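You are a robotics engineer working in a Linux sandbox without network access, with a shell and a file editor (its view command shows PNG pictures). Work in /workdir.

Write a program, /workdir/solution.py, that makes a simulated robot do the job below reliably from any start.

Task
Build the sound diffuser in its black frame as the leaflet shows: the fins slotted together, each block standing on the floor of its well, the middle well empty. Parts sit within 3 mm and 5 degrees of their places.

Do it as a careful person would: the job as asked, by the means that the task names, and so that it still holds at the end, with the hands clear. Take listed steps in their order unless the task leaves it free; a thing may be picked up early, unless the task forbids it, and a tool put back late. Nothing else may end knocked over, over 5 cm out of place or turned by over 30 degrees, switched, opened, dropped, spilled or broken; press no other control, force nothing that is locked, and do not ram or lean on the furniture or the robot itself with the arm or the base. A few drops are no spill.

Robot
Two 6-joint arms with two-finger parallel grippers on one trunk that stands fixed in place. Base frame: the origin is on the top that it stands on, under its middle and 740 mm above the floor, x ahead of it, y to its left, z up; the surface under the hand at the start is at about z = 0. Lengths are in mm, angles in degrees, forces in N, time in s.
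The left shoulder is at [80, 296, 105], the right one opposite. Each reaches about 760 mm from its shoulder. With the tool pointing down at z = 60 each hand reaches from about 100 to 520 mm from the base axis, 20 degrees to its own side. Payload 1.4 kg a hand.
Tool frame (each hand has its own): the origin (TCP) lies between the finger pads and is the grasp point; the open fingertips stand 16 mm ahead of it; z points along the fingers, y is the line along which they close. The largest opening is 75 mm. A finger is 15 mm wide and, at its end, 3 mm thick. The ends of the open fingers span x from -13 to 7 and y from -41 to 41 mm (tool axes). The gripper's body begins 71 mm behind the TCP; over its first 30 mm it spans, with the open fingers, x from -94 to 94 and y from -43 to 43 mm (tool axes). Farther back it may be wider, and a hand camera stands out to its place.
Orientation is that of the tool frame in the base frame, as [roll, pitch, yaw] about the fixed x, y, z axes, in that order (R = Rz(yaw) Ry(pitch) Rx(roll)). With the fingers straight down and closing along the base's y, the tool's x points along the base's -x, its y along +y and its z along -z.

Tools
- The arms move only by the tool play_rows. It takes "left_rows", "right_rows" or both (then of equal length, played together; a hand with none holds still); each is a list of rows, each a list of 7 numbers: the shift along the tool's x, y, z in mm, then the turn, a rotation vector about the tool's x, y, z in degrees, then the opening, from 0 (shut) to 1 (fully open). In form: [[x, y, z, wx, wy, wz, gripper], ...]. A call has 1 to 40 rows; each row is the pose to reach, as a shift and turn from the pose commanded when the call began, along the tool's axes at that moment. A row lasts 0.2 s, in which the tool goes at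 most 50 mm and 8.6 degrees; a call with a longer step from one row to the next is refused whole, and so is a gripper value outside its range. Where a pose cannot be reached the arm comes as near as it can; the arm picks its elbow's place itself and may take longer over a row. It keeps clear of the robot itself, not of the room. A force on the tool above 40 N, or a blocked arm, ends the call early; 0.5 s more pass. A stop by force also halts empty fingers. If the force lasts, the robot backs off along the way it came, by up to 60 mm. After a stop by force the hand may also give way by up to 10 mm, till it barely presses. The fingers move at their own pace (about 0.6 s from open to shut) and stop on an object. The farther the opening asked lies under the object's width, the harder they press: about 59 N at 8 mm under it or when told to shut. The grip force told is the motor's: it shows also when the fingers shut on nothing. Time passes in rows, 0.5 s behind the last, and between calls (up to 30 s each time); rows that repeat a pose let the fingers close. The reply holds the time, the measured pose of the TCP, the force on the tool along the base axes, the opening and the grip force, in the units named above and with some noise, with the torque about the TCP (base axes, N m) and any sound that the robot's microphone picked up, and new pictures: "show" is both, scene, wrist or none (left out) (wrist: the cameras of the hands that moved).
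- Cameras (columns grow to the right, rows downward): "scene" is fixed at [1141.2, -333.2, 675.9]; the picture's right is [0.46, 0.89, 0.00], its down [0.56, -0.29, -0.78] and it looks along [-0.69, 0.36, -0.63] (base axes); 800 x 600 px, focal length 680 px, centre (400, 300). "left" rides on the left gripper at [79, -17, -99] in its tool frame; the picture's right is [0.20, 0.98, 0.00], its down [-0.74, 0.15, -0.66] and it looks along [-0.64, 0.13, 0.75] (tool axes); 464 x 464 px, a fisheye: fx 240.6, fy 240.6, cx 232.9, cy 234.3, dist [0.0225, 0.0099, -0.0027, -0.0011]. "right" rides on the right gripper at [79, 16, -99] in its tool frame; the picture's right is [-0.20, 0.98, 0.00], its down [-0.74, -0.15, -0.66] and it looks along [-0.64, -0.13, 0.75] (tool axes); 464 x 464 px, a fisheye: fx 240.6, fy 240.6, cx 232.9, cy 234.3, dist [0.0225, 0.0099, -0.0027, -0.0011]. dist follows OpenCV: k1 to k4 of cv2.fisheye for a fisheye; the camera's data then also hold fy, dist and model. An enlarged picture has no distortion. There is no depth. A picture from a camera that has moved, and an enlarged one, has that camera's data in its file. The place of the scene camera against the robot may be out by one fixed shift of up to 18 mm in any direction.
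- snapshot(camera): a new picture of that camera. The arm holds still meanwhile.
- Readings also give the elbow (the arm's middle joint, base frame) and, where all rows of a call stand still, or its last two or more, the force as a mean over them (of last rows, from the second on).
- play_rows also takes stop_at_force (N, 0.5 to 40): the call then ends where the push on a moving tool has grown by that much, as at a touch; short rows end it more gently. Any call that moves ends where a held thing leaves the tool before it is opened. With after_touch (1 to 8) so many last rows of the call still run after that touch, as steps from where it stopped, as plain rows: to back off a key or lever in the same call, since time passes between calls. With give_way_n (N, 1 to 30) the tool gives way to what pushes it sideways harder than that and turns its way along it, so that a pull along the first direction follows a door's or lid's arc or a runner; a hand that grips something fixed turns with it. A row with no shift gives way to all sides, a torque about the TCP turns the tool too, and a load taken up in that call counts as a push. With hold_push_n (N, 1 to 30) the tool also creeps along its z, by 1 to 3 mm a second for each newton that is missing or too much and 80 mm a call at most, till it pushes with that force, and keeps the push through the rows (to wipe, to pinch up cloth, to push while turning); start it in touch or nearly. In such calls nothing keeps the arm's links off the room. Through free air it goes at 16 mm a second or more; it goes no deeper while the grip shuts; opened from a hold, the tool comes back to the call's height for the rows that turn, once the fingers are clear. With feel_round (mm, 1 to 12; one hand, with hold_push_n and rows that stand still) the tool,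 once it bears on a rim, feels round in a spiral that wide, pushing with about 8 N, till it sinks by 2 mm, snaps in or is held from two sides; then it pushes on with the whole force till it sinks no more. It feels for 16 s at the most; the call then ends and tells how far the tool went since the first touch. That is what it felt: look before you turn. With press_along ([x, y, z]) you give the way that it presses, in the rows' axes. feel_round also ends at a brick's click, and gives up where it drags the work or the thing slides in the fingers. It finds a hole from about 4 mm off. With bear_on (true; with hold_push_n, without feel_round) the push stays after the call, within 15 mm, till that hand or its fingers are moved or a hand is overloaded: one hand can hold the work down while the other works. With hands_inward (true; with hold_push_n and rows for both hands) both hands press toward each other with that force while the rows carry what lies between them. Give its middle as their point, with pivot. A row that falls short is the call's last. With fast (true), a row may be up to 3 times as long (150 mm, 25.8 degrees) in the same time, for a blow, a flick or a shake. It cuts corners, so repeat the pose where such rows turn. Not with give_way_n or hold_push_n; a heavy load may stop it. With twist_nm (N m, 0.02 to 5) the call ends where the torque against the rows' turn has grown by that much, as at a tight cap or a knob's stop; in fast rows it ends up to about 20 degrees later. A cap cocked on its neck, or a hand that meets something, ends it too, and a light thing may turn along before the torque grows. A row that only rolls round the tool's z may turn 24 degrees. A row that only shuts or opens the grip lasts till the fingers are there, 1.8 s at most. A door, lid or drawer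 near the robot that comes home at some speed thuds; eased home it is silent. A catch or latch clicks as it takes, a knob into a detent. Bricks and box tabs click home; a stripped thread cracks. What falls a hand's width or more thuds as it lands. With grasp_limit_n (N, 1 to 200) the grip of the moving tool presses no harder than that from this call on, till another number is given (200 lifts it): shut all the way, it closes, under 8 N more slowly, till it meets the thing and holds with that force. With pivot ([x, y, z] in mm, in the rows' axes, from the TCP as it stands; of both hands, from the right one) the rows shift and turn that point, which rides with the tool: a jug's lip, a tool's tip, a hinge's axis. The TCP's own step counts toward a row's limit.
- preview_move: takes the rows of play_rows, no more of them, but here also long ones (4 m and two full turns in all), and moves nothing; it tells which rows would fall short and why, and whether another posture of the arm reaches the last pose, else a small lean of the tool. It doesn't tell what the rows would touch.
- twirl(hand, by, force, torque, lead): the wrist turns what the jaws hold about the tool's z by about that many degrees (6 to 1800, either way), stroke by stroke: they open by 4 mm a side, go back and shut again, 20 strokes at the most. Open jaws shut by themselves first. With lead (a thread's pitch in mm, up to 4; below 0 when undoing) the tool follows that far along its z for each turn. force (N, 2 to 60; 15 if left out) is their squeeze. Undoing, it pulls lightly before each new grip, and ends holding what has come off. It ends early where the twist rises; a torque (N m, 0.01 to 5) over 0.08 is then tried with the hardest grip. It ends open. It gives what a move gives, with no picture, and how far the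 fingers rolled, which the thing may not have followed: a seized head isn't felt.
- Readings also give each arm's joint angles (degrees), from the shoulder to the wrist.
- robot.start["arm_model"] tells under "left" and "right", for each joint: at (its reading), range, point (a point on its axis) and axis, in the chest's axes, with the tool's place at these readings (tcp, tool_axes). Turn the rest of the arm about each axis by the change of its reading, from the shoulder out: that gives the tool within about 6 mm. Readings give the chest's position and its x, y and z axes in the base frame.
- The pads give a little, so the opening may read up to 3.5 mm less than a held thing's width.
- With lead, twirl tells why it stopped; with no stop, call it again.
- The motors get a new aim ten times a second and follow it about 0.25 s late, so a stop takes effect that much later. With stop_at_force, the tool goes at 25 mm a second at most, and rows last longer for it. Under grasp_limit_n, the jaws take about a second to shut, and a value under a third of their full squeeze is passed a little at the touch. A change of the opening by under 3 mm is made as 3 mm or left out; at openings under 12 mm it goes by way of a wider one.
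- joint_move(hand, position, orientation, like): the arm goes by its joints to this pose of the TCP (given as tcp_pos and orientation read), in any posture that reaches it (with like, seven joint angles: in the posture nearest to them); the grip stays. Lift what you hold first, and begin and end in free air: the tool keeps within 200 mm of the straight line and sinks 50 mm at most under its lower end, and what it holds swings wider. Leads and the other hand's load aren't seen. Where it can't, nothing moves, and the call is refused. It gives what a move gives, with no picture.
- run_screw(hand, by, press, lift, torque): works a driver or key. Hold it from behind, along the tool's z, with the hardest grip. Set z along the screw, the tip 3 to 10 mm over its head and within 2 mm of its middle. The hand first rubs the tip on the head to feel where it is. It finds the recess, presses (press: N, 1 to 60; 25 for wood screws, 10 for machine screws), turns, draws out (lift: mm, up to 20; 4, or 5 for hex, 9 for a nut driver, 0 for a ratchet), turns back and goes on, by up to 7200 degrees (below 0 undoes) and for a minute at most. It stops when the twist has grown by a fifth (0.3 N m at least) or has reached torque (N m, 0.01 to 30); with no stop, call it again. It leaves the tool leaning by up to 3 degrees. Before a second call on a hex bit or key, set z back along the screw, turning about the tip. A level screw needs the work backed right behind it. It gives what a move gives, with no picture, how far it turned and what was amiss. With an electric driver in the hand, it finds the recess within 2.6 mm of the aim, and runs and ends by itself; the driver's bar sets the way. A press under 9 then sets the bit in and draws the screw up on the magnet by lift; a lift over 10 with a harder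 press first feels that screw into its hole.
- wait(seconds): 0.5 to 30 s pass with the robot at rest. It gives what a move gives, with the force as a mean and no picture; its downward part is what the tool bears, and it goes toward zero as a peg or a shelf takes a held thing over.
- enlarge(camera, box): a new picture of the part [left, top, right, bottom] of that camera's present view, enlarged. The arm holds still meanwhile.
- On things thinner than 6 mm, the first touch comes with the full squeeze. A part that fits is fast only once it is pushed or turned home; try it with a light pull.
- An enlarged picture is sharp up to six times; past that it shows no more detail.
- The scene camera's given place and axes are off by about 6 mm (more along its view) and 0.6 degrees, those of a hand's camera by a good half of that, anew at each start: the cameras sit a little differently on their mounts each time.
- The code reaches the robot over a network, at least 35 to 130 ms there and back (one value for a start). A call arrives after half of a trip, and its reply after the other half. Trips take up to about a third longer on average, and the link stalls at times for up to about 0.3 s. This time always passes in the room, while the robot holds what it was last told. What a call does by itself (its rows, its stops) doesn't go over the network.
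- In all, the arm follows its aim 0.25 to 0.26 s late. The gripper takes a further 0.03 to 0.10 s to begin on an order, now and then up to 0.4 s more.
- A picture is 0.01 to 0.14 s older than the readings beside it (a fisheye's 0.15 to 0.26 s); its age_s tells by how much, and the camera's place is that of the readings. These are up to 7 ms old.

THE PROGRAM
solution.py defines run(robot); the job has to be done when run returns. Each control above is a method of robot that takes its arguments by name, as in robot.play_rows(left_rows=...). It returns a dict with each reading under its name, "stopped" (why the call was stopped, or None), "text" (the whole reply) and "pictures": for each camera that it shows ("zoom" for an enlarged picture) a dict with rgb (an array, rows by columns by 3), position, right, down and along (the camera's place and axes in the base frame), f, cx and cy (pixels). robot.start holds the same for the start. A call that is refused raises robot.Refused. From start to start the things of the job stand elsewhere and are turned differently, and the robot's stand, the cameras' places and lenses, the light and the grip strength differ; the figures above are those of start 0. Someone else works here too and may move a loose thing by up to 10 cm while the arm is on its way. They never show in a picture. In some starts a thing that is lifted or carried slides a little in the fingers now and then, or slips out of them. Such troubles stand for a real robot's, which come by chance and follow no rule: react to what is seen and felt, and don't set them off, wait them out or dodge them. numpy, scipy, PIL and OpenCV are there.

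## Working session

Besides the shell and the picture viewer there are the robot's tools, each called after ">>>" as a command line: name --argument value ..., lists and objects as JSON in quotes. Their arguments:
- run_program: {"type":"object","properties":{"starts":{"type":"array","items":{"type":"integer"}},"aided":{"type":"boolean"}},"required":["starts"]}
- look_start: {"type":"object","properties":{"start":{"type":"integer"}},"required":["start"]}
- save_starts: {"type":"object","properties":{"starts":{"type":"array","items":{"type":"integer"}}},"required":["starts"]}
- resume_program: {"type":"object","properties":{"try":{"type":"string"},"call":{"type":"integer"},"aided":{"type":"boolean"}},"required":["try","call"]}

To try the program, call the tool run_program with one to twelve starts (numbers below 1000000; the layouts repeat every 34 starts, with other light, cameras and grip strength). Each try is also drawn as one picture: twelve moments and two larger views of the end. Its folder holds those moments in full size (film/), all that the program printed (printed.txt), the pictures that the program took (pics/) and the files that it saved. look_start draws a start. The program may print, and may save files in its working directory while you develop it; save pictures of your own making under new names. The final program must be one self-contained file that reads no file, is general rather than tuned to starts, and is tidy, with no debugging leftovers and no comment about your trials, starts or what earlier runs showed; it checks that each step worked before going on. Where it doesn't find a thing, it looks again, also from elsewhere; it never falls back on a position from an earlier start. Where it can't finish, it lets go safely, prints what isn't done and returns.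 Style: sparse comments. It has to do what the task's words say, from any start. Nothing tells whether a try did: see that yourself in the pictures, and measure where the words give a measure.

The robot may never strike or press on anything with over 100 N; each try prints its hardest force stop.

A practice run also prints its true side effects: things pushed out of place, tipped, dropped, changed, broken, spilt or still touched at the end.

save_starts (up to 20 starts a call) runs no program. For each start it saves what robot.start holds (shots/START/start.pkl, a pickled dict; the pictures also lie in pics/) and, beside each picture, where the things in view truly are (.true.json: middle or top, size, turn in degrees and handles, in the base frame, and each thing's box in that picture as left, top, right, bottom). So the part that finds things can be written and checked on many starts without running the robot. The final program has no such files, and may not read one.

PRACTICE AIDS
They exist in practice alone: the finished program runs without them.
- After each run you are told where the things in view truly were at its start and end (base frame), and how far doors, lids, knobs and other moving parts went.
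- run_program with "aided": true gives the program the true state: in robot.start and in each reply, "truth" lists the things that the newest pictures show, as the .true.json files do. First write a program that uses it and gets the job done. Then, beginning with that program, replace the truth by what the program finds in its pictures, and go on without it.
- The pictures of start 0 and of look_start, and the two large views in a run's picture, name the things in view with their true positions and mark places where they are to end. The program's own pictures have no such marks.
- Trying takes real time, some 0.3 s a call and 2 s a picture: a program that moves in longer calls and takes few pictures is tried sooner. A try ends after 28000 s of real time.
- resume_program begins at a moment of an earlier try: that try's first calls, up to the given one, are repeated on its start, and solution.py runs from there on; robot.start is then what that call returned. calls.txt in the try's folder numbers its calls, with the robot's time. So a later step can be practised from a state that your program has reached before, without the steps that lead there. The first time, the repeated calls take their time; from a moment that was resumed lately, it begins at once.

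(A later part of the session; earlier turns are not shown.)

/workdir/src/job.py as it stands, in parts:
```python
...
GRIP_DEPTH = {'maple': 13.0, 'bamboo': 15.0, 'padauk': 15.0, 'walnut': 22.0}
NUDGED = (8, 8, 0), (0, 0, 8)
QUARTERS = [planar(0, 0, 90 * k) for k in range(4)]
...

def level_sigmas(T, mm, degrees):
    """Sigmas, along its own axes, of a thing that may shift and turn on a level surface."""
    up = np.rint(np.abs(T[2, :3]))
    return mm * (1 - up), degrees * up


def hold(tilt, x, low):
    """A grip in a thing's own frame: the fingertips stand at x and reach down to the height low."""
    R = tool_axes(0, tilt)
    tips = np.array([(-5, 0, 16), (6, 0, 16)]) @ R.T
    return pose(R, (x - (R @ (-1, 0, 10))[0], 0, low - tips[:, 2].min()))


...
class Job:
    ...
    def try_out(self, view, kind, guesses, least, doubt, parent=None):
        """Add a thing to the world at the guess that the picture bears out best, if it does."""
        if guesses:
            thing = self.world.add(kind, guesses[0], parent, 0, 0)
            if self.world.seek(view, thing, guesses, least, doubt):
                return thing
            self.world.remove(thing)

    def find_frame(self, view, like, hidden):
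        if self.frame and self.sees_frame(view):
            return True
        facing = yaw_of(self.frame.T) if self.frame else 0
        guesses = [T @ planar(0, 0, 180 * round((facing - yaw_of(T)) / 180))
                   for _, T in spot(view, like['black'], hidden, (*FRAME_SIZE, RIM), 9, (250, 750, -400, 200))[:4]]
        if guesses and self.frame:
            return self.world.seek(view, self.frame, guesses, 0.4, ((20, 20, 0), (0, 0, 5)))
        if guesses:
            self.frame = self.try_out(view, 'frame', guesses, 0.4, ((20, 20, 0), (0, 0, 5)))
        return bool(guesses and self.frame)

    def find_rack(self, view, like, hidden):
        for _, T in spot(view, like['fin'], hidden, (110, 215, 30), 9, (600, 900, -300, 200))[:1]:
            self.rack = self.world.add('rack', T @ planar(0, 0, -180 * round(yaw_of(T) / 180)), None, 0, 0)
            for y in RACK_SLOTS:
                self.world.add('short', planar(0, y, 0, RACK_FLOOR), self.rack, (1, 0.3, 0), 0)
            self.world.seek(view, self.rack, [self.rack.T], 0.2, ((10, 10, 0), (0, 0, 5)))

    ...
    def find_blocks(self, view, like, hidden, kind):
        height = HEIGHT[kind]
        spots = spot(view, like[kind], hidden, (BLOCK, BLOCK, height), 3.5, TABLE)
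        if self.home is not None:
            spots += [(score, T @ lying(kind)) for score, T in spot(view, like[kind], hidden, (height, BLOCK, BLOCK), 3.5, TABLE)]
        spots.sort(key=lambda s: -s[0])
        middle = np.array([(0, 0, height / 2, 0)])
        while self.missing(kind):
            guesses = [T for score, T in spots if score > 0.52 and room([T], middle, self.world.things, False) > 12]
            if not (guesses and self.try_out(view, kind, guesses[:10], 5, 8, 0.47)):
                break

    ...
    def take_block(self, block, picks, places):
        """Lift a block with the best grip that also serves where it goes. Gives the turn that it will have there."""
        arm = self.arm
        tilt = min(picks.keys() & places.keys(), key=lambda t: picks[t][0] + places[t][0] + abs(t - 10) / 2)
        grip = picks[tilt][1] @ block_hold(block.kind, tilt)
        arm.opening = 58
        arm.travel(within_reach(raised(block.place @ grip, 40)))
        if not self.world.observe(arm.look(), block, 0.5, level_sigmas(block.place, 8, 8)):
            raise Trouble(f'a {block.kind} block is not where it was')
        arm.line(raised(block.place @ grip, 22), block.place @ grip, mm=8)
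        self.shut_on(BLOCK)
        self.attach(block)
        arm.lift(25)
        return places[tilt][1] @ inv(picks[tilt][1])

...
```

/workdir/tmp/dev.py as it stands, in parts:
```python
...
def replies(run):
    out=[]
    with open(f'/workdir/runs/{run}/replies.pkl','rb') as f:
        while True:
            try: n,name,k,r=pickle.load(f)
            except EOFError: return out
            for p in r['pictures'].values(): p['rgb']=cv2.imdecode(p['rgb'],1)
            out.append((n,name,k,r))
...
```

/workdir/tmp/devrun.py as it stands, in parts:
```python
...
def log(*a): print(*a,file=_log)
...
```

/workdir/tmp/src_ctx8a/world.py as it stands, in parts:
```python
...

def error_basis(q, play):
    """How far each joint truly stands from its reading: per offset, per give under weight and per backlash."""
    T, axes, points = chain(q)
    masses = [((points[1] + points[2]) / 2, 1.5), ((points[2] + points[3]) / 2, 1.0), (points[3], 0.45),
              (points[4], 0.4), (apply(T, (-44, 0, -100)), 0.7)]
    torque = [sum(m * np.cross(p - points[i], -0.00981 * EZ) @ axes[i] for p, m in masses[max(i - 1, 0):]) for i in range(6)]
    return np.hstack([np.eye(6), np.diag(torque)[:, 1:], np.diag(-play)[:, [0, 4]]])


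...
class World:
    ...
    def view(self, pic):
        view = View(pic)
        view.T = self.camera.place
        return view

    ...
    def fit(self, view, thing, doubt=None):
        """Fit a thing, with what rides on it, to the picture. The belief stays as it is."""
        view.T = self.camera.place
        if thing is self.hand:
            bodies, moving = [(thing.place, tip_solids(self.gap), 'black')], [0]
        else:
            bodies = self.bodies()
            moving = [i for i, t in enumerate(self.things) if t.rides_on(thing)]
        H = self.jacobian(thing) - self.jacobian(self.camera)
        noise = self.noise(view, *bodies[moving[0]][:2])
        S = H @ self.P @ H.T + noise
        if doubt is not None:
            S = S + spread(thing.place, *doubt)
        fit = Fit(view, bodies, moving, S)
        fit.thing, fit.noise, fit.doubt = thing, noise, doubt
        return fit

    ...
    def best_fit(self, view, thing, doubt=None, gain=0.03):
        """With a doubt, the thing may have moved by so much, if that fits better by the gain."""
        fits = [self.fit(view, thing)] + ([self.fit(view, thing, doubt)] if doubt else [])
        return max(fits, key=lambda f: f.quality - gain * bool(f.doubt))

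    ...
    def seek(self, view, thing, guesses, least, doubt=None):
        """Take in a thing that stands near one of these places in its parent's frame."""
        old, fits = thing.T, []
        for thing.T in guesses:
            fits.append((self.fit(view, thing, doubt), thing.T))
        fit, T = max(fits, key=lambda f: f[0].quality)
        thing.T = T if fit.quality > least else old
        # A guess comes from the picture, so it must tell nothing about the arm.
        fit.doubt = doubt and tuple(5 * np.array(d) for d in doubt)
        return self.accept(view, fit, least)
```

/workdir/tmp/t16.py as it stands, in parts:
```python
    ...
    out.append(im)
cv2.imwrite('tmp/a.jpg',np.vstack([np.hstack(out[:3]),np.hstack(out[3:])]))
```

```bash
cd /workdir && cat src/kin.py src/shapes.py src/find.py src/space.py src/view.py
```

```text
import functools
import itertools
import math

import cv2
import numpy as np
from scipy.spatial import ConvexHull
from scipy.spatial.transform import Rotation

EX, EY, EZ = np.eye(3)


def rot(axis, degrees):
    return cv2.Rodrigues(np.asarray(axis, float) * math.radians(degrees))[0]


def pose(R=None, p=(0, 0, 0)):
    T = np.eye(4)
    if R is not None:
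        T[:3, :3] = R
    T[:3, 3] = p
    return T


def inv(T):
    return pose(T[:3, :3].T, -T[:3, :3].T @ T[:3, 3])


def apply(T, P):
    return np.asarray(P, float) @ T[:3, :3].T + T[:3, 3]


def rotvec(R):
    return np.degrees(Rotation.from_matrix(R).as_rotvec())


def tool_axes(heading, tilt):
    """Fingers leaning by tilt from straight down toward heading, closing on a level line."""
    return rot(EZ, heading) @ rot(EY, -tilt) @ np.diag([-1.0, 1.0, -1.0])


SHOULDER, CAMERA = np.array([60.0, -300, 105]), (79.0, 16.0, -99.0)
LOW = np.array([-148, -88, 14, -88, 2, -118.0])
HIGH = np.array([173, 118, 170, 88, 178, 118.0])


def joints(T):
    """The right arm's joint angles for a tool pose, and the stretch (mm) left in it."""
    x, z = T[:3, 0], T[:3, 2]
    w = T[:3, 3] - 166.3 * z - 44 * x - SHOULDER
    az = math.atan2(w[1], w[0])
    er = np.array([math.cos(az), math.sin(az), 0])
    et = np.array([-er[1], er[0], 0])
    lean = math.atan2(z @ er, -z[2])
    r = math.hypot(w[0], w[1]) - 20 - 74 * math.sin(lean)
    h = w[2] + 74 * math.cos(lean)
    d = math.hypot(r, h)
    a, b = 264.0, 252.24
    bend = math.acos(np.clip((d * d - a * a - b * b) / (2 * a * b), -1, 1))
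    q2 = math.degrees(math.atan2(r, h) - math.atan2(b * math.sin(bend), a + b * math.cos(bend)))
    q3 = math.degrees(bend) + 13.76
    q4 = 180 - math.degrees(lean) - q2 - q3
    q5 = 90 - math.degrees(math.asin(np.clip(z @ et, -1, 1)))
    x0 = -(math.cos(lean) * er + math.sin(lean) * EZ)
    q6 = math.degrees(math.atan2(np.cross(x0, x) @ z, x0 @ x))
    return np.array([math.degrees(az), q2, q3, q4, q5, q6]), a + b - d


def cramp(T, q):
    """How far the hand and its camera are from meeting the arm's own shoulder."""
    out = rot(EZ, q[0]) @ EX
    upper = math.sin(math.radians(q[1])) * out + math.cos(math.radians(q[1])) * EZ
    camera = apply(T, CAMERA) - SHOULDER - 20 * out
    radius = math.dist(T[:2, 3], SHOULDER[:2])
    return min(np.linalg.norm(camera - max(camera @ upper, 0) * upper) - 67, radius - 120, max(3 * (145 - q[2]), radius - 190))


def chain(q):
    """The right arm at these angles: the tool's pose, and each joint's axis and a point on it."""
    points = np.array([(60, -300, 64), (80, -300, 105), (80, -300, 369), (325, -300, 429), (325, -300, 355), (325, -300, 355.0)])
    axes = np.array([EZ, EY, EY, EY, -EX, -EZ])
    T = np.eye(4)
    for i, turn in enumerate(np.asarray(q) - (0, 0, 90, 90, 90, 0)):
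        points[i], axes[i] = apply(T, points[i]), T[:3, :3] @ axes[i]
        T = pose(None, points[i]) @ pose(rot(axes[i], turn)) @ pose(None, -points[i]) @ T
    return T @ pose(tool_axes(0, 0), (281, -300, 188.7)), axes, points
PITCH, FLOOR, RIM, FIN_HEIGHT, BLOCK = 41.0, 18.0, 36.0, 34.0, 36.0
FRAME_SIZE = (225.0, 143.0)
RACK_SIZE = (100.0, 230.0)
RACK_FLOOR, RACK_TOP = 5.0, 14.0
HEIGHT = {'maple': 50.0, 'bamboo': 68.0, 'padauk': 86.0, 'walnut': 104.0}
LENGTH = {'long': 210.0, 'short': 128.0}
TONE = {'table': (0, 0, 0), 'black': (-0.75, 0.27, -0.01), 'fin': (-0.23, 0.84, 0.07), 'maple': (0.2, 0.53, 0.04),
        'bamboo': (-0.25, 1.37, 0.26), 'padauk': (-0.55, 1.35, -0.23), 'walnut': (-0.78, 0.8, -0.03),
        'paper': (0.45, 0.3, 0.0)}
MATERIALS = list(TONE) + ['hand']


class Solid:
    """A convex body: its corners, its face planes (n.p <= d) and its edges."""

    def __init__(self, corners):
        self.corners = np.array(corners, float)
        eq = np.unique(np.round(ConvexHull(self.corners).equations, 6), axis=0)
        self.n, self.d = eq[:, :3], -eq[:, 3]
        on = (np.abs(self.corners @ self.n.T - self.d) < 1e-3).astype(int)
        i, j = np.nonzero(np.triu(on @ on.T >= 2, 1))
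        self.edges = np.stack([self.corners[i], self.corners[j]], 1)


def box(xs, ys, zs):
    return Solid([(x, y, z) for x in xs for y in ys for z in zs])


def tooth(a, b, foot, end, across, along_x=True, cut=(1.5, 1.5)):
    """A strip from a to b whose free end has chamfered corners."""
    back = math.copysign(1, foot - end)
    outline = {(a, foot), (b, foot), (a, end + back * cut[0]), (a + cut[0], end),
               (b, end + back * cut[1]), (b - cut[1], end)}
    return Solid([(u, v, z) if along_x else (v, u, z) for u, z in outline for v in across])


def spans(half, wells, slot=4.5):
    """The stretches between the slots of a row of wells."""
    cuts = [(i - (wells - 2) / 2) * PITCH for i in range(wells - 1)]
    return list(zip([-half] + [c + slot / 2 for c in cuts], [c - slot / 2 for c in cuts] + [half]))


def frame_solids():
    x, y = FRAME_SIZE[0] / 2, FRAME_SIZE[1] / 2
    solids = [box((-x, x), (-y, y), (0, FLOOR))]
    for s in (-1, 1):
        solids += [box((-x, x), (s * (y - 7), s * y), (FLOOR, RIM)), box((s * (x - 7), s * x), (7 - y, y - 7), (FLOOR, RIM))]
        solids += [tooth(a, b, FLOOR, RIM, (s * (y - 12), s * (y - 7))) for a, b in spans(x - 7, 5)]
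        solids += [tooth(a, b, FLOOR, RIM, (s * (x - 12), s * (x - 7)), False) for a, b in spans(y - 12, 3)]
    return solids


def fin_solids(kind):
    half, mid = LENGTH[kind] / 2, FIN_HEIGHT / 2
    wells, spine, end = (5, 0, FIN_HEIGHT) if kind == 'long' else (3, FIN_HEIGHT, 0)
    return [box((-half, half), (-2, 2), (spine, mid))] + [tooth(a, b, mid, end, (-2, 2)) for a, b in spans(half, wells)]


RACK_SLOTS = [(k - 2.5) * 38.0 for k in range(6)]


def rack_solids():
    x, y = RACK_SIZE[0] / 2, RACK_SIZE[1] / 2
    bars = zip([-y] + [s + 2.5 for s in RACK_SLOTS], [s - 2.5 for s in RACK_SLOTS] + [y])
    return [box((-x, x), (-y, y), (0, RACK_FLOOR))] + [box((-x, x), ys, (RACK_FLOOR, RACK_TOP)) for ys in bars]


def hand_solids(gap, grow=0.0):
    """Fingers and body in the tool frame."""
    solids = [box((-96 - grow, 10 + grow), (-46 - grow, 46 + grow), (-170, -66 + grow))]
    for s in (-1, 1):
        for levels in (((16, -5, 3), (5, -13, 5), (-18, -23, 10)), ((-18, -23, 10), (-42, -48, 18)),
                       ((-42, -48, 18), (-58, -94, 24), (-71, -94, 24))):
            solids.append(Solid([(x, s * y, z + grow * (z > 10)) for z, back, thick in levels
                                 for x in (back - grow, 7 + grow) for y in (gap / 2 - grow, gap / 2 + thick + grow)]))
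    return solids


def tip_solids(gap):
    return [Solid([(x, s * (gap / 2 + y), z) for z, back, thick in ((16, -5, 2.75), (-6, -24, 6.65))
                   for x in (back, 6) for y in (0, thick)]) for s in (-1, 1)]


SHAPES = {'frame': frame_solids(), 'rack': rack_solids(), 'long': fin_solids('long'), 'short': fin_solids('short'),
          'leaflet': [box((-210, 210), (0, 4), (0, 297))], **{kind: [box((-18, 18), (-18, 18), (0, h))] for kind, h in HEIGHT.items()}}
MATERIAL = {'frame': 'black', 'rack': 'fin', 'long': 'fin', 'short': 'fin', 'leaflet': 'paper', **{kind: kind for kind in HEIGHT}}
BOX_EDGES = np.array([s for s in np.ndindex(3, 3, 3) if s.count(1) == 1]) - 1


def covered(view, bodies):
    """Which pixels show one of these bodies."""
    w, h = view.size // 3
    uv = (np.stack(np.meshgrid(np.arange(w), np.arange(h)), -1).reshape(-1, 2) + 0.5) * view.size / (w, h) - 0.5
    hit = cast(view.T[:3, 3], view.rays(uv), bodies)[0][:, 0] >= 0
    mask = np.float32(hit | ~view.shows(uv, 0)).reshape(h, w)
    return cv2.resize(mask, tuple(view.size)) > 0.4


def likeness(view):
    """For each material, how likely each pixel shows it. Tones count from the table's, the bluest thing in sight."""
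    tone = tones(view.rgb)
    lit = tone[tone[..., 0] > 3.8]
    tone = tone - np.median(lit[lit[:, 1] < np.percentile(lit[:, 1], 8) + 0.08], 0)
    odds = {m: np.exp(-0.5 * (((tone - t) / (0.38, 0.07 + 0.07 * t[1], 0.035 + 0.12 * abs(t[2]))) ** 2).sum(2))
            for m, t in TONE.items()}
    total = sum(odds.values()) + 0.01
    return {m: np.float32(odd / total) for m, odd in odds.items()}


def lookup(view, image, P):
    uv = np.rint(view.project(P)).astype(int)
    return image[np.clip(uv[..., 1], 0, image.shape[0] - 1), np.clip(uv[..., 0], 0, image.shape[1] - 1)]


def spot(view, like, hidden, size, band, area, level=0.0):
    """Scores and poses at that level where a box of this size fills an outline of its colour."""
    half = np.array(size) / 2
    like = np.where(hidden, np.float32(0.4), like)
    centres = np.array([(x, y, level + half[2]) for x in np.arange(*area[:2], band) for y in np.arange(*area[2:], band)])
    centres = centres[view.shows(view.project(centres)) & (lookup(view, cv2.blur(like * ~hidden, (5, 5)), centres) > 0.35)]
    points = BOX_EDGES[:, None] + (BOX_EDGES == 0)[:, None] * np.array([-0.75, -0.25, 0.25, 0.75])[:, None]
    found = []
    step = 90 / math.ceil(max(half[:2]) * 1.6 / band)
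    for yaw in np.arange(0, 90 if size[0] == size[1] else 180, step):
        R = rot(EZ, yaw)
        eye = (view.T[:3, 3] - centres) @ R
        outline = (eye[:, None] * BOX_EDGES > half).sum(2) == 1
        inner, outer = (lookup(view, like, centres[:, None, None] + (points * h) @ R.T).mean(2)
                        for h in (np.maximum(half - band, 0), half + band))
        score = ((inner - 0.7 * outer) * outline).sum(1) / np.maximum(outline.sum(1), 1)
        found += [(s, *c[:2], yaw) for s, c in zip(score, centres) if s > 0.25]
    best = []
    for f in sorted(found, reverse=True):
        if all(math.dist(f[1:3], b[1:3]) > max(min(half[:2]), 15) for b in best):
            best.append(f)
    return [(score, planar(x, y, yaw, level)) for score, x, y, yaw in best]


def spot_leaflet(view, like):
    """The score and pose of the leaning leaflet, by the white border along its foot and up its sides."""
    lean = pose(rot(EX, -30))
    border = np.array([(x, 0, 0, 0, 0, 1) for x in range(-180, 181, 40)] + [(210 * s, 0, z, -s, 0, 0) for s in (-1, 1) for z in (15, 35, 55)])
    feet = np.array([(x, y, 0) for x in range(400, 850, 6) for y in range(0, 300, 4)])
    best = []
    for yaw in range(-40, 41, 2):
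        inner, outer = (lookup(view, like, feet[:, None] + apply(planar(0, 0, yaw) @ lean, border[:, :3] + d * border[:, 3:])) for d in (5, -6))
        score = (inner - outer).mean(1)
        best.append((score.max(), planar(*feet[score.argmax(), :2], yaw) @ lean))
    return max(best, key=lambda b: b[0])
def frame_bounds():
    x, y = FRAME_SIZE[0] / 2, FRAME_SIZE[1] / 2
    return [((-x, -y, 0), (x, y, FLOOR)), ((-x, -y, 0), (x, 12 - y, RIM)), ((-x, y - 12, 0), (x, y, RIM)),
            ((-x, -y, 0), (12 - x, y, RIM)), ((x - 12, -y, 0), (x, y, RIM))]


def extent(kind):
    corners = np.concatenate([s.corners for s in SHAPES[kind]])
    return corners.min(0), corners.max(0)


BOUNDS = {kind: np.array(frame_bounds() if kind == 'frame' else [extent(kind)]) for kind in SHAPES}
LEFT_ARM = np.eye(4), np.array([(-20, 235, 0), (135, 370, 400)])


@functools.cache
def hand_points(gap):
    """Balls (x, y, z, radius) in the tool frame that outline the fingers, the hand's body and the camera."""
    points = []
    for z in (16, 11, 5, -3, -10, -18, -26, -34, -42, -50, -58, -68):
        back, thick = (np.interp(-z, (-16, -5, 18, 42, 58), v) for v in ((-5, -13, -23, -48, -94), (3, 5, 10, 18, 24)))
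        points += [(x, s * y, z, 0) for x in np.linspace(back, 6, 3 - int(back / 20)) for y in (gap / 2, gap / 2 + thick) for s in (-1, 1)]
    points += [(x, y, z, 8) for x in np.linspace(-88, 2, 6) for y in np.linspace(-38, 38, 5) for z in (-76, -110, -150)
               if z == -76 or x in (-88, 2) or abs(y) == 38]
    points += [(*CAMERA, 18.5), (60, 12, -112, 12), (40, 8, -124, 12), (20, 4, -136, 12), (-44, 0, -175, 45)]
    return np.array(points, float)


@functools.cache
def shell(kind):
    """Points on the box round a thing."""
    low, high = extent(kind)
    grid = np.stack(np.meshgrid(*(np.linspace(a, b, 2 + int((b - a) / 14)) for a, b in zip(low, high))), -1).reshape(-1, 3)
    return grid[(np.isclose(grid, low) | np.isclose(grid, high)).any(1)]


def balls(points):
    return np.pad(points, ((0, 0), (0, 1)))


def swept(poses, shape):
    return np.vstack([np.column_stack([apply(T, shape[:, :3]), shape[:, 3]]) for T in poses] or [shape[:0]])


def room(poses, shape, things, table=True):
    """The least distance between a shape of balls, taken through these poses, and the things, the trunk or the table."""
    cloud = swept(poses, shape)
    P, radius = cloud[:, :3], cloud[:, 3]
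    least = (np.hypot(P[:, 0], P[:, 1]) - np.interp(P[:, 2], (45, 52, 95, 110), (46, 32, 32, 16)) - radius).min(initial=100)
    if table:
        least = (P[:, 2] - radius).min(initial=least)
    for T, (low, high) in [LEFT_ARM] + [(t.place, b) for t in things for b in BOUNDS[t.kind]]:
        over = np.abs(apply(inv(T), P) - (low + high) / 2) - (high - low) / 2
        least = (np.linalg.norm(np.maximum(over, 0), axis=1) + np.minimum(over.max(1), 0) - radius).min(initial=least)
    return least
def tones(rgb):
    """Log brightness, warmth and greenness; a colour cast only shifts them."""
    r, g, b = np.moveaxis(np.log(np.asarray(rgb, np.float32) + 8), -1, 0)
    return np.stack([(r + g + b) / 3, r - b, g - (r + b) / 2], -1)


TONES = np.array(list(TONE.values()) + [TONE['black']])


class View:
    """A picture with its lens and its camera pose T."""

    def __init__(self, pic):
        self.rgb = cv2.GaussianBlur(np.asarray(pic['rgb'], np.float32), (0, 0), 0.7)
        u, _, vt = np.linalg.svd(np.stack([pic['right'], pic['down'], pic['along']], 1))
        self.T = pose(u @ vt, pic['position'])
        self.f, self.centre = float(pic['f']), np.array([pic['cx'], pic['cy']]) - 0.5
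        self.dist = pic.get('dist')
        self.size = np.array(self.rgb.shape[1::-1])

    def bent(self, angle):
        return angle * (1 + sum(k * angle ** (2 * i + 2) for i, k in enumerate(self.dist)))

    def project(self, P):
        C = apply(inv(self.T), P)
        if self.dist is None:
            return self.centre + self.f * C[..., :2] / np.maximum(C[..., 2:], 1e-3)
        r = np.hypot(C[..., 0], C[..., 1]) + 1e-9
        angle = np.minimum(np.arctan2(r, C[..., 2]), 1.5)
        return self.centre + self.f * C[..., :2] * (self.bent(angle) / r)[..., None]

    def rays(self, uv):
        xy = (np.asarray(uv, float) - self.centre) / self.f
        r = np.linalg.norm(xy, axis=-1, keepdims=True) + 1e-9
        angle = np.arctan(r)
        if self.dist is not None:
            angle = r
            for _ in range(5):
                angle = angle * r / self.bent(angle)
        return np.concatenate([xy / r * np.sin(angle), np.cos(angle)], -1) @ self.T[:3, :3].T

    def shows(self, uv, border=3):
        ok = ((uv > border) & (uv < self.size - 1 - border)).all(-1)
        if self.dist is not None:
            ok &= np.linalg.norm(uv - self.centre, axis=-1) < 1.1 * self.f - border
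        return ok

    def sample(self, uv):
        return cv2.remap(self.rgb, np.float32(uv[..., 0]), np.float32(uv[..., 1]), cv2.INTER_LINEAR,
                         borderMode=cv2.BORDER_REPLICATE)


def cast(origin, dirs, bodies):
    """For each ray: the index of the body and solid that it meets first, the distance and the face's plane."""
    best = np.full(len(dirs), 1e5)
    hit = np.full((len(dirs), 2), -1)
    plane = np.tile([0.0, 0, 1, 0], (len(dirs), 1))
    for b, (T, solids, _) in enumerate(bodies):
        o, local = apply(inv(T), origin), dirs @ T[:3, :3]
        for s, solid in enumerate(solids):
            to = solid.corners - o
            to /= np.linalg.norm(to, axis=1, keepdims=True)
            mid = to.mean(0)
            idx = np.nonzero(local @ mid >= (to @ mid).min() - 1e-9 if (to @ mid).min() > 0 else best > 0)[0]
            if not len(idx):
                continue
            slope = local[idx] @ solid.n.T + 1e-12
            t = (solid.d - solid.n @ o) / slope
            enter = np.where(slope < 0, t, -1e9)
            face, near = enter.argmax(1), enter.max(1)
            ok = (near < np.where(slope > 0, t, 1e9).min(1)) & (near > 0) & (near < best[idx])
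            idx, face = idx[ok], face[ok]
            best[idx], hit[idx] = near[ok], (b, s)
            n = solid.n[face] @ T[:3, :3].T
            plane[idx] = np.column_stack([n, solid.d[face] + n @ T[:3, 3]])
    return hit, best, plane


class Edges:
    """Points on the visible edges of some bodies, and how much the picture looks like an edge beside each."""

    def __init__(self, view, bodies, wanted, reach, spacing=4.0):
        P, along, owner = [], [], []
        for b in wanted:
            T, solids, _ = bodies[b]
            E = apply(T, np.concatenate([s.edges for s in solids]))
            which = np.concatenate([[i] * len(s.edges) for i, s in enumerate(solids)])
            d = E[:, 1] - E[:, 0]
            px = np.linalg.norm(np.diff(view.project(E), axis=1)[:, 0], axis=1)
            count = np.minimum(px / spacing, np.linalg.norm(d, axis=1) / 1.5).astype(int)
            k = np.repeat(np.arange(len(E)), count)
            at = (np.arange(len(k)) - np.repeat(np.cumsum(count) - count, count) + 0.5) / count[k]
            P.append(E[k, 0] + d[k] * at[:, None])
            along.append(d[k] / np.linalg.norm(d[k], axis=1, keepdims=True))
            owner.append(np.column_stack([np.full(len(k), b), which[k]]))
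        P, along, owner = map(np.concatenate, (P, along, owner))
        uv = view.project(P)
        keep = view.shows(uv, 5)
        P, along, owner, uv = P[keep], along[keep], owner[keep], uv[keep]
        t = view.project(P + 0.1 * along) - uv
        t /= np.linalg.norm(t, axis=1, keepdims=True) + 1e-12
        n = np.column_stack([-t[:, 1], t[:, 0]])
        material = np.array([MATERIALS.index(m) for _, _, m in bodies] + [0])
        (h0, _, f0), (h1, _, f1) = (cast(view.T[:3, 3], view.rays(uv + s * n), bodies) for s in (-1.6, 1.6))
        m0, m1 = material[h0[:, 0]], material[h1[:, 0]]
        own = [(h == owner).all(1) & (np.abs((f[:, :3] * P).sum(1) - f[:, 3]) < 0.01) for h, f in ((h0, f0), (h1, f1))]
        alike = (m0 == m1) & ((f0[:, :3] * f1[:, :3]).sum(1) > 0.9)
        keep = (own[0] | own[1]) & ~alike & (np.maximum(m0, m1) < MATERIALS.index('hand'))
        self.P, self.body, self.uv, self.n = P[keep], owner[keep, 0], uv[keep], n[keep]
        self.outline = (m0 != m1)[keep]
        self.reach = reach
        self.slope = np.stack([((view.project(self.P + 0.05 * e) - self.uv) * self.n).sum(1) / 0.05 for e in np.eye(3)], 1)
        self.score = self.offset = np.zeros((0, 2 * reach + 1))
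        if keep.any():
            self.measure(view, t[keep], (TONES[m1] - TONES[m0])[keep])

    def measure(self, view, t, step):
        s = np.arange(-self.reach - 3, self.reach + 4)
        line = self.uv[:, None] + s[:, None] * self.n[:, None]
        rgb = np.mean([view.sample(line + k * t[:, None]) for k in (-2, -1, 0, 1, 2)], 0)
        rise = np.linalg.norm(rgb[:, 2:] - rgb[:, :-2], axis=2)
        a, b, c = rise[:, 1:-3], rise[:, 2:-2], rise[:, 3:-1]
        peak = (b > a) & (b >= c) & view.shows(line[:, 3:-3])
        self.offset = s[3:-3] + np.where(peak, 0.5 * (a - c) / np.minimum(a - 2 * b + c, -1e-6), 0)
        tone = tones(rgb)
        change = (tone[:, 5:-1] - tone[:, 1:-5]) * (0.45, 1, 1.5)
        want = step * (0.45, 1, 1.5)
        match = (change * want[:, None]).sum(2) / ((want ** 2).sum(1)[:, None] + 1e-6)
        contrast = b / (rgb[:, 3:-3].mean(2) + 25)
        self.score = peak * np.where(self.outline[:, None], np.clip(match * 1.5, 0, 1) * contrast / (contrast + 0.05),
                                     0.6 * contrast ** 2 / (contrast ** 2 + 0.12 ** 2))

    def nearest(self, expect, width):
        """The best edge near the expected offsets: its offset and its weight."""
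        w = self.score * np.exp(-0.5 * ((self.offset - expect[:, None]) / np.reshape(width, (-1, 1))) ** 2)
        k = w.argmax(1)
        rows = np.arange(len(k))
        return self.offset[rows, k], w[rows, k]

    def shifts(self):
        """Pixels across each edge for a twist (mm, radians about the base origin) of its body."""
        return np.column_stack([self.slope, np.cross(self.P, self.slope)])


def twist(d):
    return pose(Rotation.from_rotvec(d[3:]).as_matrix(), d[:3])


def about(p):
    """Maps a twist about the point p to the same twist about the base origin."""
    A = np.eye(6)
    A[:3, 3:] = np.cross(p, np.eye(3)).T
    return A


def spread(T, mm, degrees):
    """Covariance of a twist about the base origin, from sigmas along the axes of the pose T."""
    A = about(T[:3, 3]) @ np.kron(np.eye(2), T[:3, :3])
    return A @ np.diag(np.r_[np.ones(3) * mm, np.ones(3) * np.radians(degrees)] ** 2 + 1e-12) @ A.T


def search(edges, J, start, root, rng):
    """Best parameters for edges that lie J.z off, by a population that narrows down on the picture's edges."""
    reach = edges.reach
    pick = rng.permutation(len(J))[:350]
    J, score = J[pick], np.pad(edges.score[pick], ((0, 0), (1, 1)))
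    rows = np.arange(len(J))[:, None]
    Z = start + rng.standard_normal((1500, J.shape[1])) @ root.T
    width = max(reach / 8, 1.5)
    while True:
        table = np.zeros_like(score)
        for k in range(-int(2 * width), int(2 * width) + 1):
            table = np.maximum(table, np.roll(score, k, 1) * math.exp(-0.5 * (k / width) ** 2))
        table[:, [0, -1]] = 0
        for _ in range(2):
            at = np.clip(np.rint(J @ Z.T).astype(int) + reach + 1, 0, 2 * reach + 2)
            value = table[rows, at].mean(0) - 0.002 * (Z ** 2).sum(1)
            Z = Z[np.argsort(-value)[:60]]
            step = np.linalg.cholesky(np.linalg.inv(J.T @ J / len(J) / (0.7 * width) ** 2 + 4 * np.linalg.inv(root @ root.T)))
            Z = np.vstack([Z, np.repeat(Z, 14, 0) + rng.standard_normal((840, J.shape[1])) @ step.T])
        if width <= 1.5:
            return Z[:60]
        width = max(width / 1.6, 1.5)


def settle(edges, J, z, base, widths):
    """Weighted least squares on the nearest edges; z is whitened, so its prior is the unit ball."""
    for width in widths:
        offset, w = edges.nearest(J @ (z - base), width)
        w = w * min(1.0, 120 / (w.sum() + 1e-9)) / (0.8 * width) ** 2
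        info = (J.T * w) @ J
        z = np.linalg.solve(info + np.eye(len(z)), (J.T * w) @ (offset + J @ base))
    return z, info, edges.nearest(J @ (z - base), 1.2)[1]


class Fit:
    """The rigid move D of the wanted bodies that lays their edges on those of the picture."""

    def __init__(self, view, bodies, wanted, cov):
        rng = np.random.default_rng(0)
        pivot = np.mean([bodies[b][0][:3, 3] for b in wanted], 0)
        back = np.linalg.inv(about(pivot))
        L = np.linalg.cholesky(back @ cov @ back.T + 1e-10 * np.eye(6))
        z, root = np.zeros(6), 1.4 * np.eye(6)
        self.D, self.quality, self.count = np.eye(4), 0.0, 0
        edges = Edges(view, bodies, wanted, 1)
        for turn in range(4):
            if len(edges.P) < 8:
                return
            J = edges.shifts() @ about(pivot) @ L
            reach = int(np.clip(2.6 * np.percentile(np.linalg.norm(J @ root, axis=1), 75), 4, 70))
            moved = [(self.D @ T if b in wanted else T, s, m) for b, (T, s, m) in enumerate(bodies)]
            edges = Edges(view, moved, wanted, reach)
            if len(edges.P) < 8:
                return
            J, base = edges.shifts() @ about(pivot) @ L, z
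            starts = [z]
            if reach > 5:
                starts += list(base + search(edges, J, np.zeros(6), root, rng)[:48:6])
            tries = [settle(edges, J, s, base, (2.5, 1.8, 1.2, 1.0)) for s in starts]
            z, info, w = max(tries, key=lambda t: t[2].mean() - 0.002 * t[0] @ t[0])
            self.D = pose(None, pivot) @ twist(L @ z) @ pose(None, -pivot)
            moved_px = np.abs(J @ (z - base)).mean()
            root = np.linalg.cholesky(np.linalg.inv(J.T @ J / len(J) / (0.5 + 0.08 * moved_px) ** 2 + np.eye(6)))
            if moved_px < 1.0 and reach < 12:
                break
        self.quality, self.count = float(w.mean()) * (len(w) >= 12), len(w)
        W = np.linalg.inv(about(pivot) @ L)
        self.info, self.pull = W.T @ info @ W, W.T @ z
```

```bash
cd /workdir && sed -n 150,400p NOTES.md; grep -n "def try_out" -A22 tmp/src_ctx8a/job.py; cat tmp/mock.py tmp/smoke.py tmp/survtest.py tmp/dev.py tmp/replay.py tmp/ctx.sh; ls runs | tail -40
```

```text
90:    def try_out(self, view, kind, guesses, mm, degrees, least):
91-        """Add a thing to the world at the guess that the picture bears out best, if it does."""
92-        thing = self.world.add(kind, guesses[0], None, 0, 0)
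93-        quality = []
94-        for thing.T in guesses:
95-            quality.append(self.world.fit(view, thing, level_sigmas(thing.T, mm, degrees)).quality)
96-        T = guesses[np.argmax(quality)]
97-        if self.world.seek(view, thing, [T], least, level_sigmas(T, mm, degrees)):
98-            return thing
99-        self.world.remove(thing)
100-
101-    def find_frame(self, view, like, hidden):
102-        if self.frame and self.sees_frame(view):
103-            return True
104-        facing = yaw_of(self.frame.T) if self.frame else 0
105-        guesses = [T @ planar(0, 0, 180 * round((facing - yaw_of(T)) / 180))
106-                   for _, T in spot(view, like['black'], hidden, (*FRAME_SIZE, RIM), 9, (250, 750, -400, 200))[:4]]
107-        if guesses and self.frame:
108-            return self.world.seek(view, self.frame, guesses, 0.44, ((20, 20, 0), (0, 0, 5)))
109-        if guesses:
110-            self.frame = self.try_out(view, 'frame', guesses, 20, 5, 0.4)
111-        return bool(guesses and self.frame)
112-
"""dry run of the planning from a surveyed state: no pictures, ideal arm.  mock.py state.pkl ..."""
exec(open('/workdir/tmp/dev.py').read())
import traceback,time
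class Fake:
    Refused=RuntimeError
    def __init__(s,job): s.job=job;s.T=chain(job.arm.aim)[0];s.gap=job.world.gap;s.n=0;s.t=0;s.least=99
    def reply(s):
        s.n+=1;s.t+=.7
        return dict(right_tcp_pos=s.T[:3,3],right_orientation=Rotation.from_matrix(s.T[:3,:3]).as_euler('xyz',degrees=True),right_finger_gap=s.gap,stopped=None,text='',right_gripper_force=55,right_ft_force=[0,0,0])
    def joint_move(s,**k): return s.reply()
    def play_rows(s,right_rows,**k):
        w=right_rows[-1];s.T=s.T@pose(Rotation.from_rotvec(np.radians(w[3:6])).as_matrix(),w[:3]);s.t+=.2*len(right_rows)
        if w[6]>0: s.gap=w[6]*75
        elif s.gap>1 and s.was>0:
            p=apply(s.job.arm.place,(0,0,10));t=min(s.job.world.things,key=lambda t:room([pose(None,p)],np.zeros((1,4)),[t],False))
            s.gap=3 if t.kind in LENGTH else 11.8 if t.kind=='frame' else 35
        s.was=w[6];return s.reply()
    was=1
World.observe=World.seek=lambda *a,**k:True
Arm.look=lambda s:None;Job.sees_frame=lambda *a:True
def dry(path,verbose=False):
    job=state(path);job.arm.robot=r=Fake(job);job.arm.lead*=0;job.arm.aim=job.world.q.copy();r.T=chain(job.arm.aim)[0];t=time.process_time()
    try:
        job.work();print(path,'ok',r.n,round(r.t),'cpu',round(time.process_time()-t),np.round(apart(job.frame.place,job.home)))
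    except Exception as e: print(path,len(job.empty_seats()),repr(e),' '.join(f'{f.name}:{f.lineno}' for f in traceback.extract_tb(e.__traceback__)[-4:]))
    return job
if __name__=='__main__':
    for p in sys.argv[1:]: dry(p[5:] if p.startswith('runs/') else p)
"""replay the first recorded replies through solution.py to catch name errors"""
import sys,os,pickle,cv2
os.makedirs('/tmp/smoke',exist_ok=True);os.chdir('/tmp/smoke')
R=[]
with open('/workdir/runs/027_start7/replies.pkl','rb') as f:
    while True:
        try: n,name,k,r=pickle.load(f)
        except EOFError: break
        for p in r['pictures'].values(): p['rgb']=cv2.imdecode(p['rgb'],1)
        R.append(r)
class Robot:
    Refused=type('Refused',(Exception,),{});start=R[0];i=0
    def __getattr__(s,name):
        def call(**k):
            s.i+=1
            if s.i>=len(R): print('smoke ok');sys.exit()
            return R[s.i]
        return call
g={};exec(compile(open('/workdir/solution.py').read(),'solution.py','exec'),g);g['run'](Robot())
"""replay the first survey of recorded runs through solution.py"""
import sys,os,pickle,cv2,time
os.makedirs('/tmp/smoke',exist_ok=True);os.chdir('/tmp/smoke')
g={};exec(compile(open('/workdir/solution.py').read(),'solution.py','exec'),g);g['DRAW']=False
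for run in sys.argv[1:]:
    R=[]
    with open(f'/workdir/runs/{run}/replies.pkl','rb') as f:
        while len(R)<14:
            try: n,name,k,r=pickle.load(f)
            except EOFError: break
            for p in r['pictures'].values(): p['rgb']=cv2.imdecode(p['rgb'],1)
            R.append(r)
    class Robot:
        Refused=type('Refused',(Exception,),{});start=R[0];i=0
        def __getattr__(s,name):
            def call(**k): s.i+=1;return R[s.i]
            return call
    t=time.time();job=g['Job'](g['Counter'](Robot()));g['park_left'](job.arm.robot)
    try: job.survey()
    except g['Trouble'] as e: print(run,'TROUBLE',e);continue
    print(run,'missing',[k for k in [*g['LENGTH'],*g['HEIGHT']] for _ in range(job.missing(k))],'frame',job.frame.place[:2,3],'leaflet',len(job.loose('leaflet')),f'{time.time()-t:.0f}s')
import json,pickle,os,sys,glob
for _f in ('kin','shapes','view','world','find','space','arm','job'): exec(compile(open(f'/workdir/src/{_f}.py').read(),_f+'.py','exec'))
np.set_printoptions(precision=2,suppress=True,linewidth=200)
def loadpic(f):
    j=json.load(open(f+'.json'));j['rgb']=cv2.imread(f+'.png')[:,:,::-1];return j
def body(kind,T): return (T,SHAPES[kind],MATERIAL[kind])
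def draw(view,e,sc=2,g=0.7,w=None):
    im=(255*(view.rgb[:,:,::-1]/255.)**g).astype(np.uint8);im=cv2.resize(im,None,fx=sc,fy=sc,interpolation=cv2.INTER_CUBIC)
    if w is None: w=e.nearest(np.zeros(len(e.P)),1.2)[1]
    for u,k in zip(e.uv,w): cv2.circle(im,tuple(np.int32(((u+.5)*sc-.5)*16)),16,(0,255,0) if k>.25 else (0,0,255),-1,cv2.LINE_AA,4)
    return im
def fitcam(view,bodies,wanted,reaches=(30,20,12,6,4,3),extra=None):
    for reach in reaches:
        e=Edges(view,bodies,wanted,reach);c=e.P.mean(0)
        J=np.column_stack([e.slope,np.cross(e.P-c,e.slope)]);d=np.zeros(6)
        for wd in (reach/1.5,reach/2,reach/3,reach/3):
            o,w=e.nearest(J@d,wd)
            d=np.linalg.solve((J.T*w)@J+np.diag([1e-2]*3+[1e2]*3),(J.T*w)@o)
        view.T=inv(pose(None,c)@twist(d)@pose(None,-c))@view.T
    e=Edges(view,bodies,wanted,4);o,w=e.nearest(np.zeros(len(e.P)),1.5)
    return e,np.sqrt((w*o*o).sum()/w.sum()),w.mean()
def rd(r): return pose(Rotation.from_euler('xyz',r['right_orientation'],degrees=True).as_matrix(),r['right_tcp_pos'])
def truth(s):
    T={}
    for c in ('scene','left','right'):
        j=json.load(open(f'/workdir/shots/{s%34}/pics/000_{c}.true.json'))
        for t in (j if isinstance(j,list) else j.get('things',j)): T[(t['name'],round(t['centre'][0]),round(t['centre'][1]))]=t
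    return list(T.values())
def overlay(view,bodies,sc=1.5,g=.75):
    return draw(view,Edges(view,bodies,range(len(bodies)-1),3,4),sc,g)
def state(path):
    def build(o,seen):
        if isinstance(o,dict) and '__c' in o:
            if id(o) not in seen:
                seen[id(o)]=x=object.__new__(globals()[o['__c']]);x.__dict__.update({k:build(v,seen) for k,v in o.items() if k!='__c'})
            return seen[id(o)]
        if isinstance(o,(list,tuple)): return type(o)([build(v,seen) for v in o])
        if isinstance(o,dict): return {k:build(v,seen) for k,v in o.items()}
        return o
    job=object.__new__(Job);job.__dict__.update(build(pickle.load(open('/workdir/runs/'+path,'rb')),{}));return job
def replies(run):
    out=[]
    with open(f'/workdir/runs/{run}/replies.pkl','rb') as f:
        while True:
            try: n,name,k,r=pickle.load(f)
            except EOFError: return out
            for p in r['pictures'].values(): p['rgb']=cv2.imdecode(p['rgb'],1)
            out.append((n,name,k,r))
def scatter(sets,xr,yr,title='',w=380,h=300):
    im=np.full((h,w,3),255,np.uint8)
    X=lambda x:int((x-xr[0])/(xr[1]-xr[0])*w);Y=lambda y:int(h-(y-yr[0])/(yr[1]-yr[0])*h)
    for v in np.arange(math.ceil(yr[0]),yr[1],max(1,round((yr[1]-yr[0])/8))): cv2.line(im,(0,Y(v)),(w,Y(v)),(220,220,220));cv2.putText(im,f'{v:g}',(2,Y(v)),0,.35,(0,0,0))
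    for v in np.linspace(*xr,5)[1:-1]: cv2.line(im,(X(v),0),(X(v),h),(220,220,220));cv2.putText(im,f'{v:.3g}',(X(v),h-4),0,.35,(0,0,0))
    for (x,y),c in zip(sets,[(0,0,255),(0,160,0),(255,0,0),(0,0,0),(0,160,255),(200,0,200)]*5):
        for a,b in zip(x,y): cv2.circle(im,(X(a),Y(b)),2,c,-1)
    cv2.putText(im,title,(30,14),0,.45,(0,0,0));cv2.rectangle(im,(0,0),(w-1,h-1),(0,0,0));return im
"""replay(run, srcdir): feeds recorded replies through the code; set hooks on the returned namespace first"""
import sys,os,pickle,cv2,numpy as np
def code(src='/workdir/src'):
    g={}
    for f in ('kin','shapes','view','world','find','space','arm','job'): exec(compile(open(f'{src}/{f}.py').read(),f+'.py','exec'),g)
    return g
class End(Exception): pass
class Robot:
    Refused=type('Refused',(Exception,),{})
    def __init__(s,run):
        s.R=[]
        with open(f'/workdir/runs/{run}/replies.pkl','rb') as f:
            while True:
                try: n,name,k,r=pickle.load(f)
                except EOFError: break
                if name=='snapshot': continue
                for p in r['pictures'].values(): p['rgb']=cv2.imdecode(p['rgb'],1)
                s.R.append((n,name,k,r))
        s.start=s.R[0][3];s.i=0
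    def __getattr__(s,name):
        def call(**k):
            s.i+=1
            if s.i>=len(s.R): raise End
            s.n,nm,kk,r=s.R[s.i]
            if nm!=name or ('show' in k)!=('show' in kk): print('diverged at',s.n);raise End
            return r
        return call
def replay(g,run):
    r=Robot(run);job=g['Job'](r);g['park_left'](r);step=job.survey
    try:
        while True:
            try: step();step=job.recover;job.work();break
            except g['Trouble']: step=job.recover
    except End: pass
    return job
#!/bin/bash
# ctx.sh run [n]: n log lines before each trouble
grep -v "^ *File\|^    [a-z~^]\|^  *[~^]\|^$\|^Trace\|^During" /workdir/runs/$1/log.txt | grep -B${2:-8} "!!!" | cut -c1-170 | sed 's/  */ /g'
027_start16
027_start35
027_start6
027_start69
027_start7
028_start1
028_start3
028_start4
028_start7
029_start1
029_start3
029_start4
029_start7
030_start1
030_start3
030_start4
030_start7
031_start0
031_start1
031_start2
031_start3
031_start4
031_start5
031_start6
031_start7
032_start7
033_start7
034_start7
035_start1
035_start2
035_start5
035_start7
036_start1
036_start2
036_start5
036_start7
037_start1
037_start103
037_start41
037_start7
```

```bash
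cd /workdir && python - <<'E'
import re
s=open('src/job.py').read()
s=s.replace("self.try_out(view, kind, guesses[:10], 5, 8, 0.47)","self.try_out(view, kind, guesses[:10], 0.47, (5, 8))")
s=s.replace("guesses, 0.4, ((20, 20, 0), (0, 0, 5)))","guesses, 0.4, (20, 5))")
s=s.replace("0.2, ((10, 10, 0), (0, 0, 5)))","0.2, (10, 5))")
s=s.replace("NUDGED = (8, 8, 0), (0, 0, 8)","NUDGED = 8, 8")
s=s.replace("0.5, level_sigmas(block.place, 8, 8))","0.5, NUDGED)")
a=s.index("def level_sigmas");b=s.index("def hold(")
ls=s[a:b];s=s[:a]+s[b:]
open('src/job.py','w').write(s)
w=open('src/world.py').read()
w=w.replace("def error_basis(",ls+"def error_basis(")
w=w.replace('''        """Fit a thing, with what rides on it, to the picture. The belief stays as it is."""
        view.T = self.camera.place
''','''        """Fit a thing, with what rides on it, to the picture. The belief stays as it is.

        A doubt is how far the thing may have moved: mm and degrees along its own axes or, as plain numbers, on the level."""
        view.T = self.camera.place
        if doubt and np.isscalar(doubt[0]):
            doubt = level_sigmas(thing.place, *doubt)
''')
w=w.replace("fit.doubt = doubt and tuple(5 * np.array(d) for d in doubt)","fit.doubt = doubt and tuple(5 * np.array(d) for d in fit.doubt)")
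w=w.replace('''        """With a doubt, the thing may have moved by so much, if that fits better by the gain."""''','''        """The doubt counts only if it makes the fit better by the gain."""''')
open('src/world.py','w').write(w)
E
grep -n "!!!\|=== survey" runs/031_start4/log.txt | cut -c1-200; ls runs/031_start4 | tr '\n' ' ' | tail -c 700
```

```text
102:=== survey missing [] not upright [] frame [489.82 -85.51]
1009:!!! TROUBLE stopped in row 31 (right hand): the held thing left the tool; the commanded pose is now the measured one fill_well:1287 seat_block:1262 travel:940 run:899 play:884
1064:=== survey missing ['walnut'] not upright [] frame [ 482.24 -215.22]
1080:!!! TROUBLE the frame is not where it was fill_well:1287 seat_block:1264 watch:1577 watch:1142 check_frame:1133
1115:=== survey missing ['walnut'] not upright [('walnut', array([538.57,  -8.24, 191.18]))] frame [ 482.27 -215.02]
1150:!!! TROUBLE the frame is not where it was fill_well:1287 seat_block:1266 watch:1577 watch:1142 check_frame:1133
72.jpg v074.jpg v079.jpg v090.jpg v093.jpg v095.jpg v097.jpg v102.jpg v117.jpg v120.jpg v122.jpg v124.jpg v129.jpg v145.jpg v148.jpg v150.jpg v152.jpg v154.jpg v156.jpg v158.jpg v163.jpg v183.jpg v186.jpg v188.jpg v190.jpg v195.jpg v200.jpg v202.jpg v204.jpg v209.jpg v214.jpg v216.jpg v218.jpg v223.jpg v228.jpg v230.jpg v232.jpg v237.jpg v242.jpg v244.jpg v246.jpg v251.jpg v256.jpg v258.jpg v260.jpg v265.jpg v270.jpg v272.jpg v274.jpg v279.jpg v284.jpg v286.jpg v288.jpg v293.jpg v298.jpg v300.jpg v302.jpg v307.jpg v312.jpg v314.jpg v316.jpg v321.jpg v326.jpg v328.jpg v330.jpg v335.jpg v346.jpg v348.jpg v350.jpg v352.jpg v357.jpg v363.jpg v365.jpg v367.jpg v369.jpg v374.jpg v379.jpg v381.jpg 
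```

```bash
cd /workdir && cat > tmp/t70.py <<'E'
exec(open('/workdir/tmp/dev.py').read())
R=replies('031_start4')
ims=[]
for n,name,k,r in R:
    if n in (346,348,350) and 'right' in r['pictures']:
        ims.append((255*(r['pictures']['right']['rgb'][:,:,::-1]/255.)**.7).astype(np.uint8))
    if 339<=n<=343 and 'scene' in r['pictures']:
        s=r['pictures']['scene']['rgb'][:,:,::-1];print(n,s.shape);sc=(255*(s[180:420,180:420]/255.)**.7).astype(np.uint8);ims.append(cv2.resize(sc,(464,464),interpolation=cv2.INTER_CUBIC))
cv2.imwrite('tmp/a.jpg',np.hstack(ims))
E
python tmp/t70.py
```

```text
340 (600, 800, 3)
```

View /workdir/tmp/a.jpg

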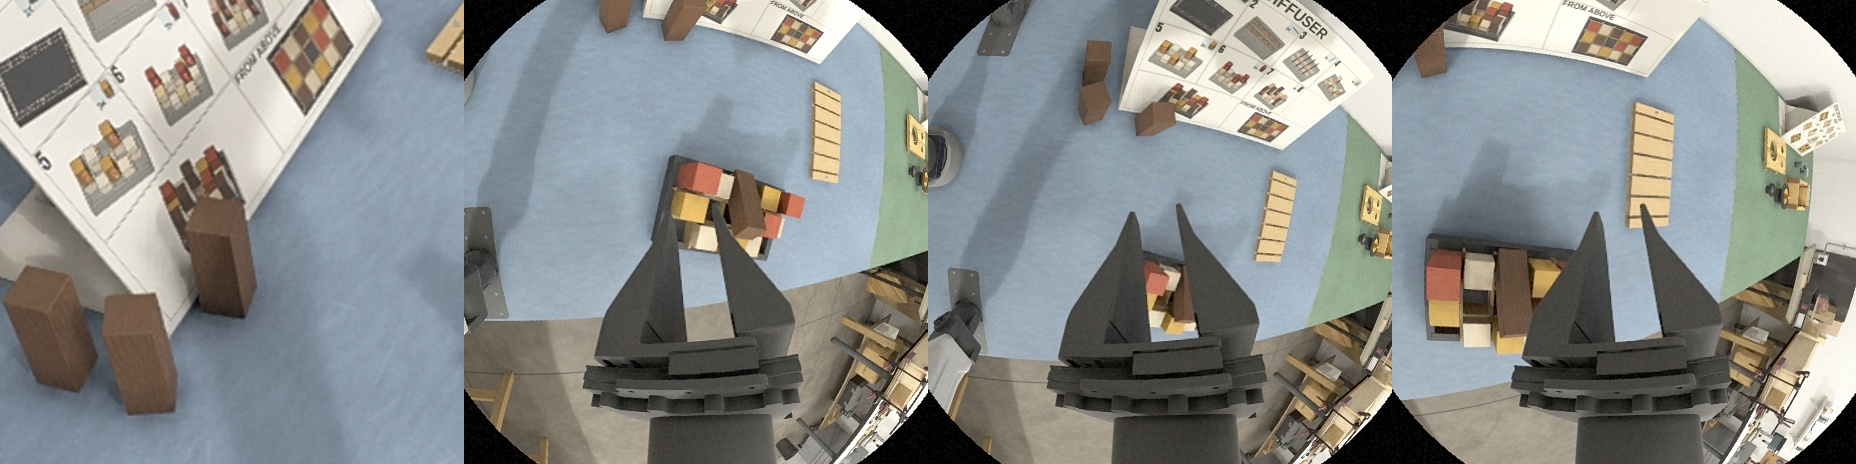

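```bash
cd /workdir && python - <<'E'
import re,glob,numpy as np
np.set_printoptions(precision=1,suppress=True,linewidth=200)
F=[];B=[]
for f in sorted(glob.glob('runs/03[0-7]_start*/log.txt')):
    last=None
    for l in open(f):
        if 'REL' in l: last=l
        if l.startswith('=== release'):
            v=[float(x) for x in re.findall(r'-?\d+\.?\d*',last)]
            (F if 'near' in last else B).append((v[2],v[5]) if 'near' in last else v[2])
F=np.array(F);B=np.array(B)
print(len(F),np.percentile(F.max(1),[0,5,50,95,99,100]),len(B),np.percentile(B,[0,5,50,95,99,100]))
E
```

```text
83 [-0.3  0.2  0.9  2.6  2.9  2.9] 64 [-1.7 -1.4 -0.3  0.5  2.   4.4]
```

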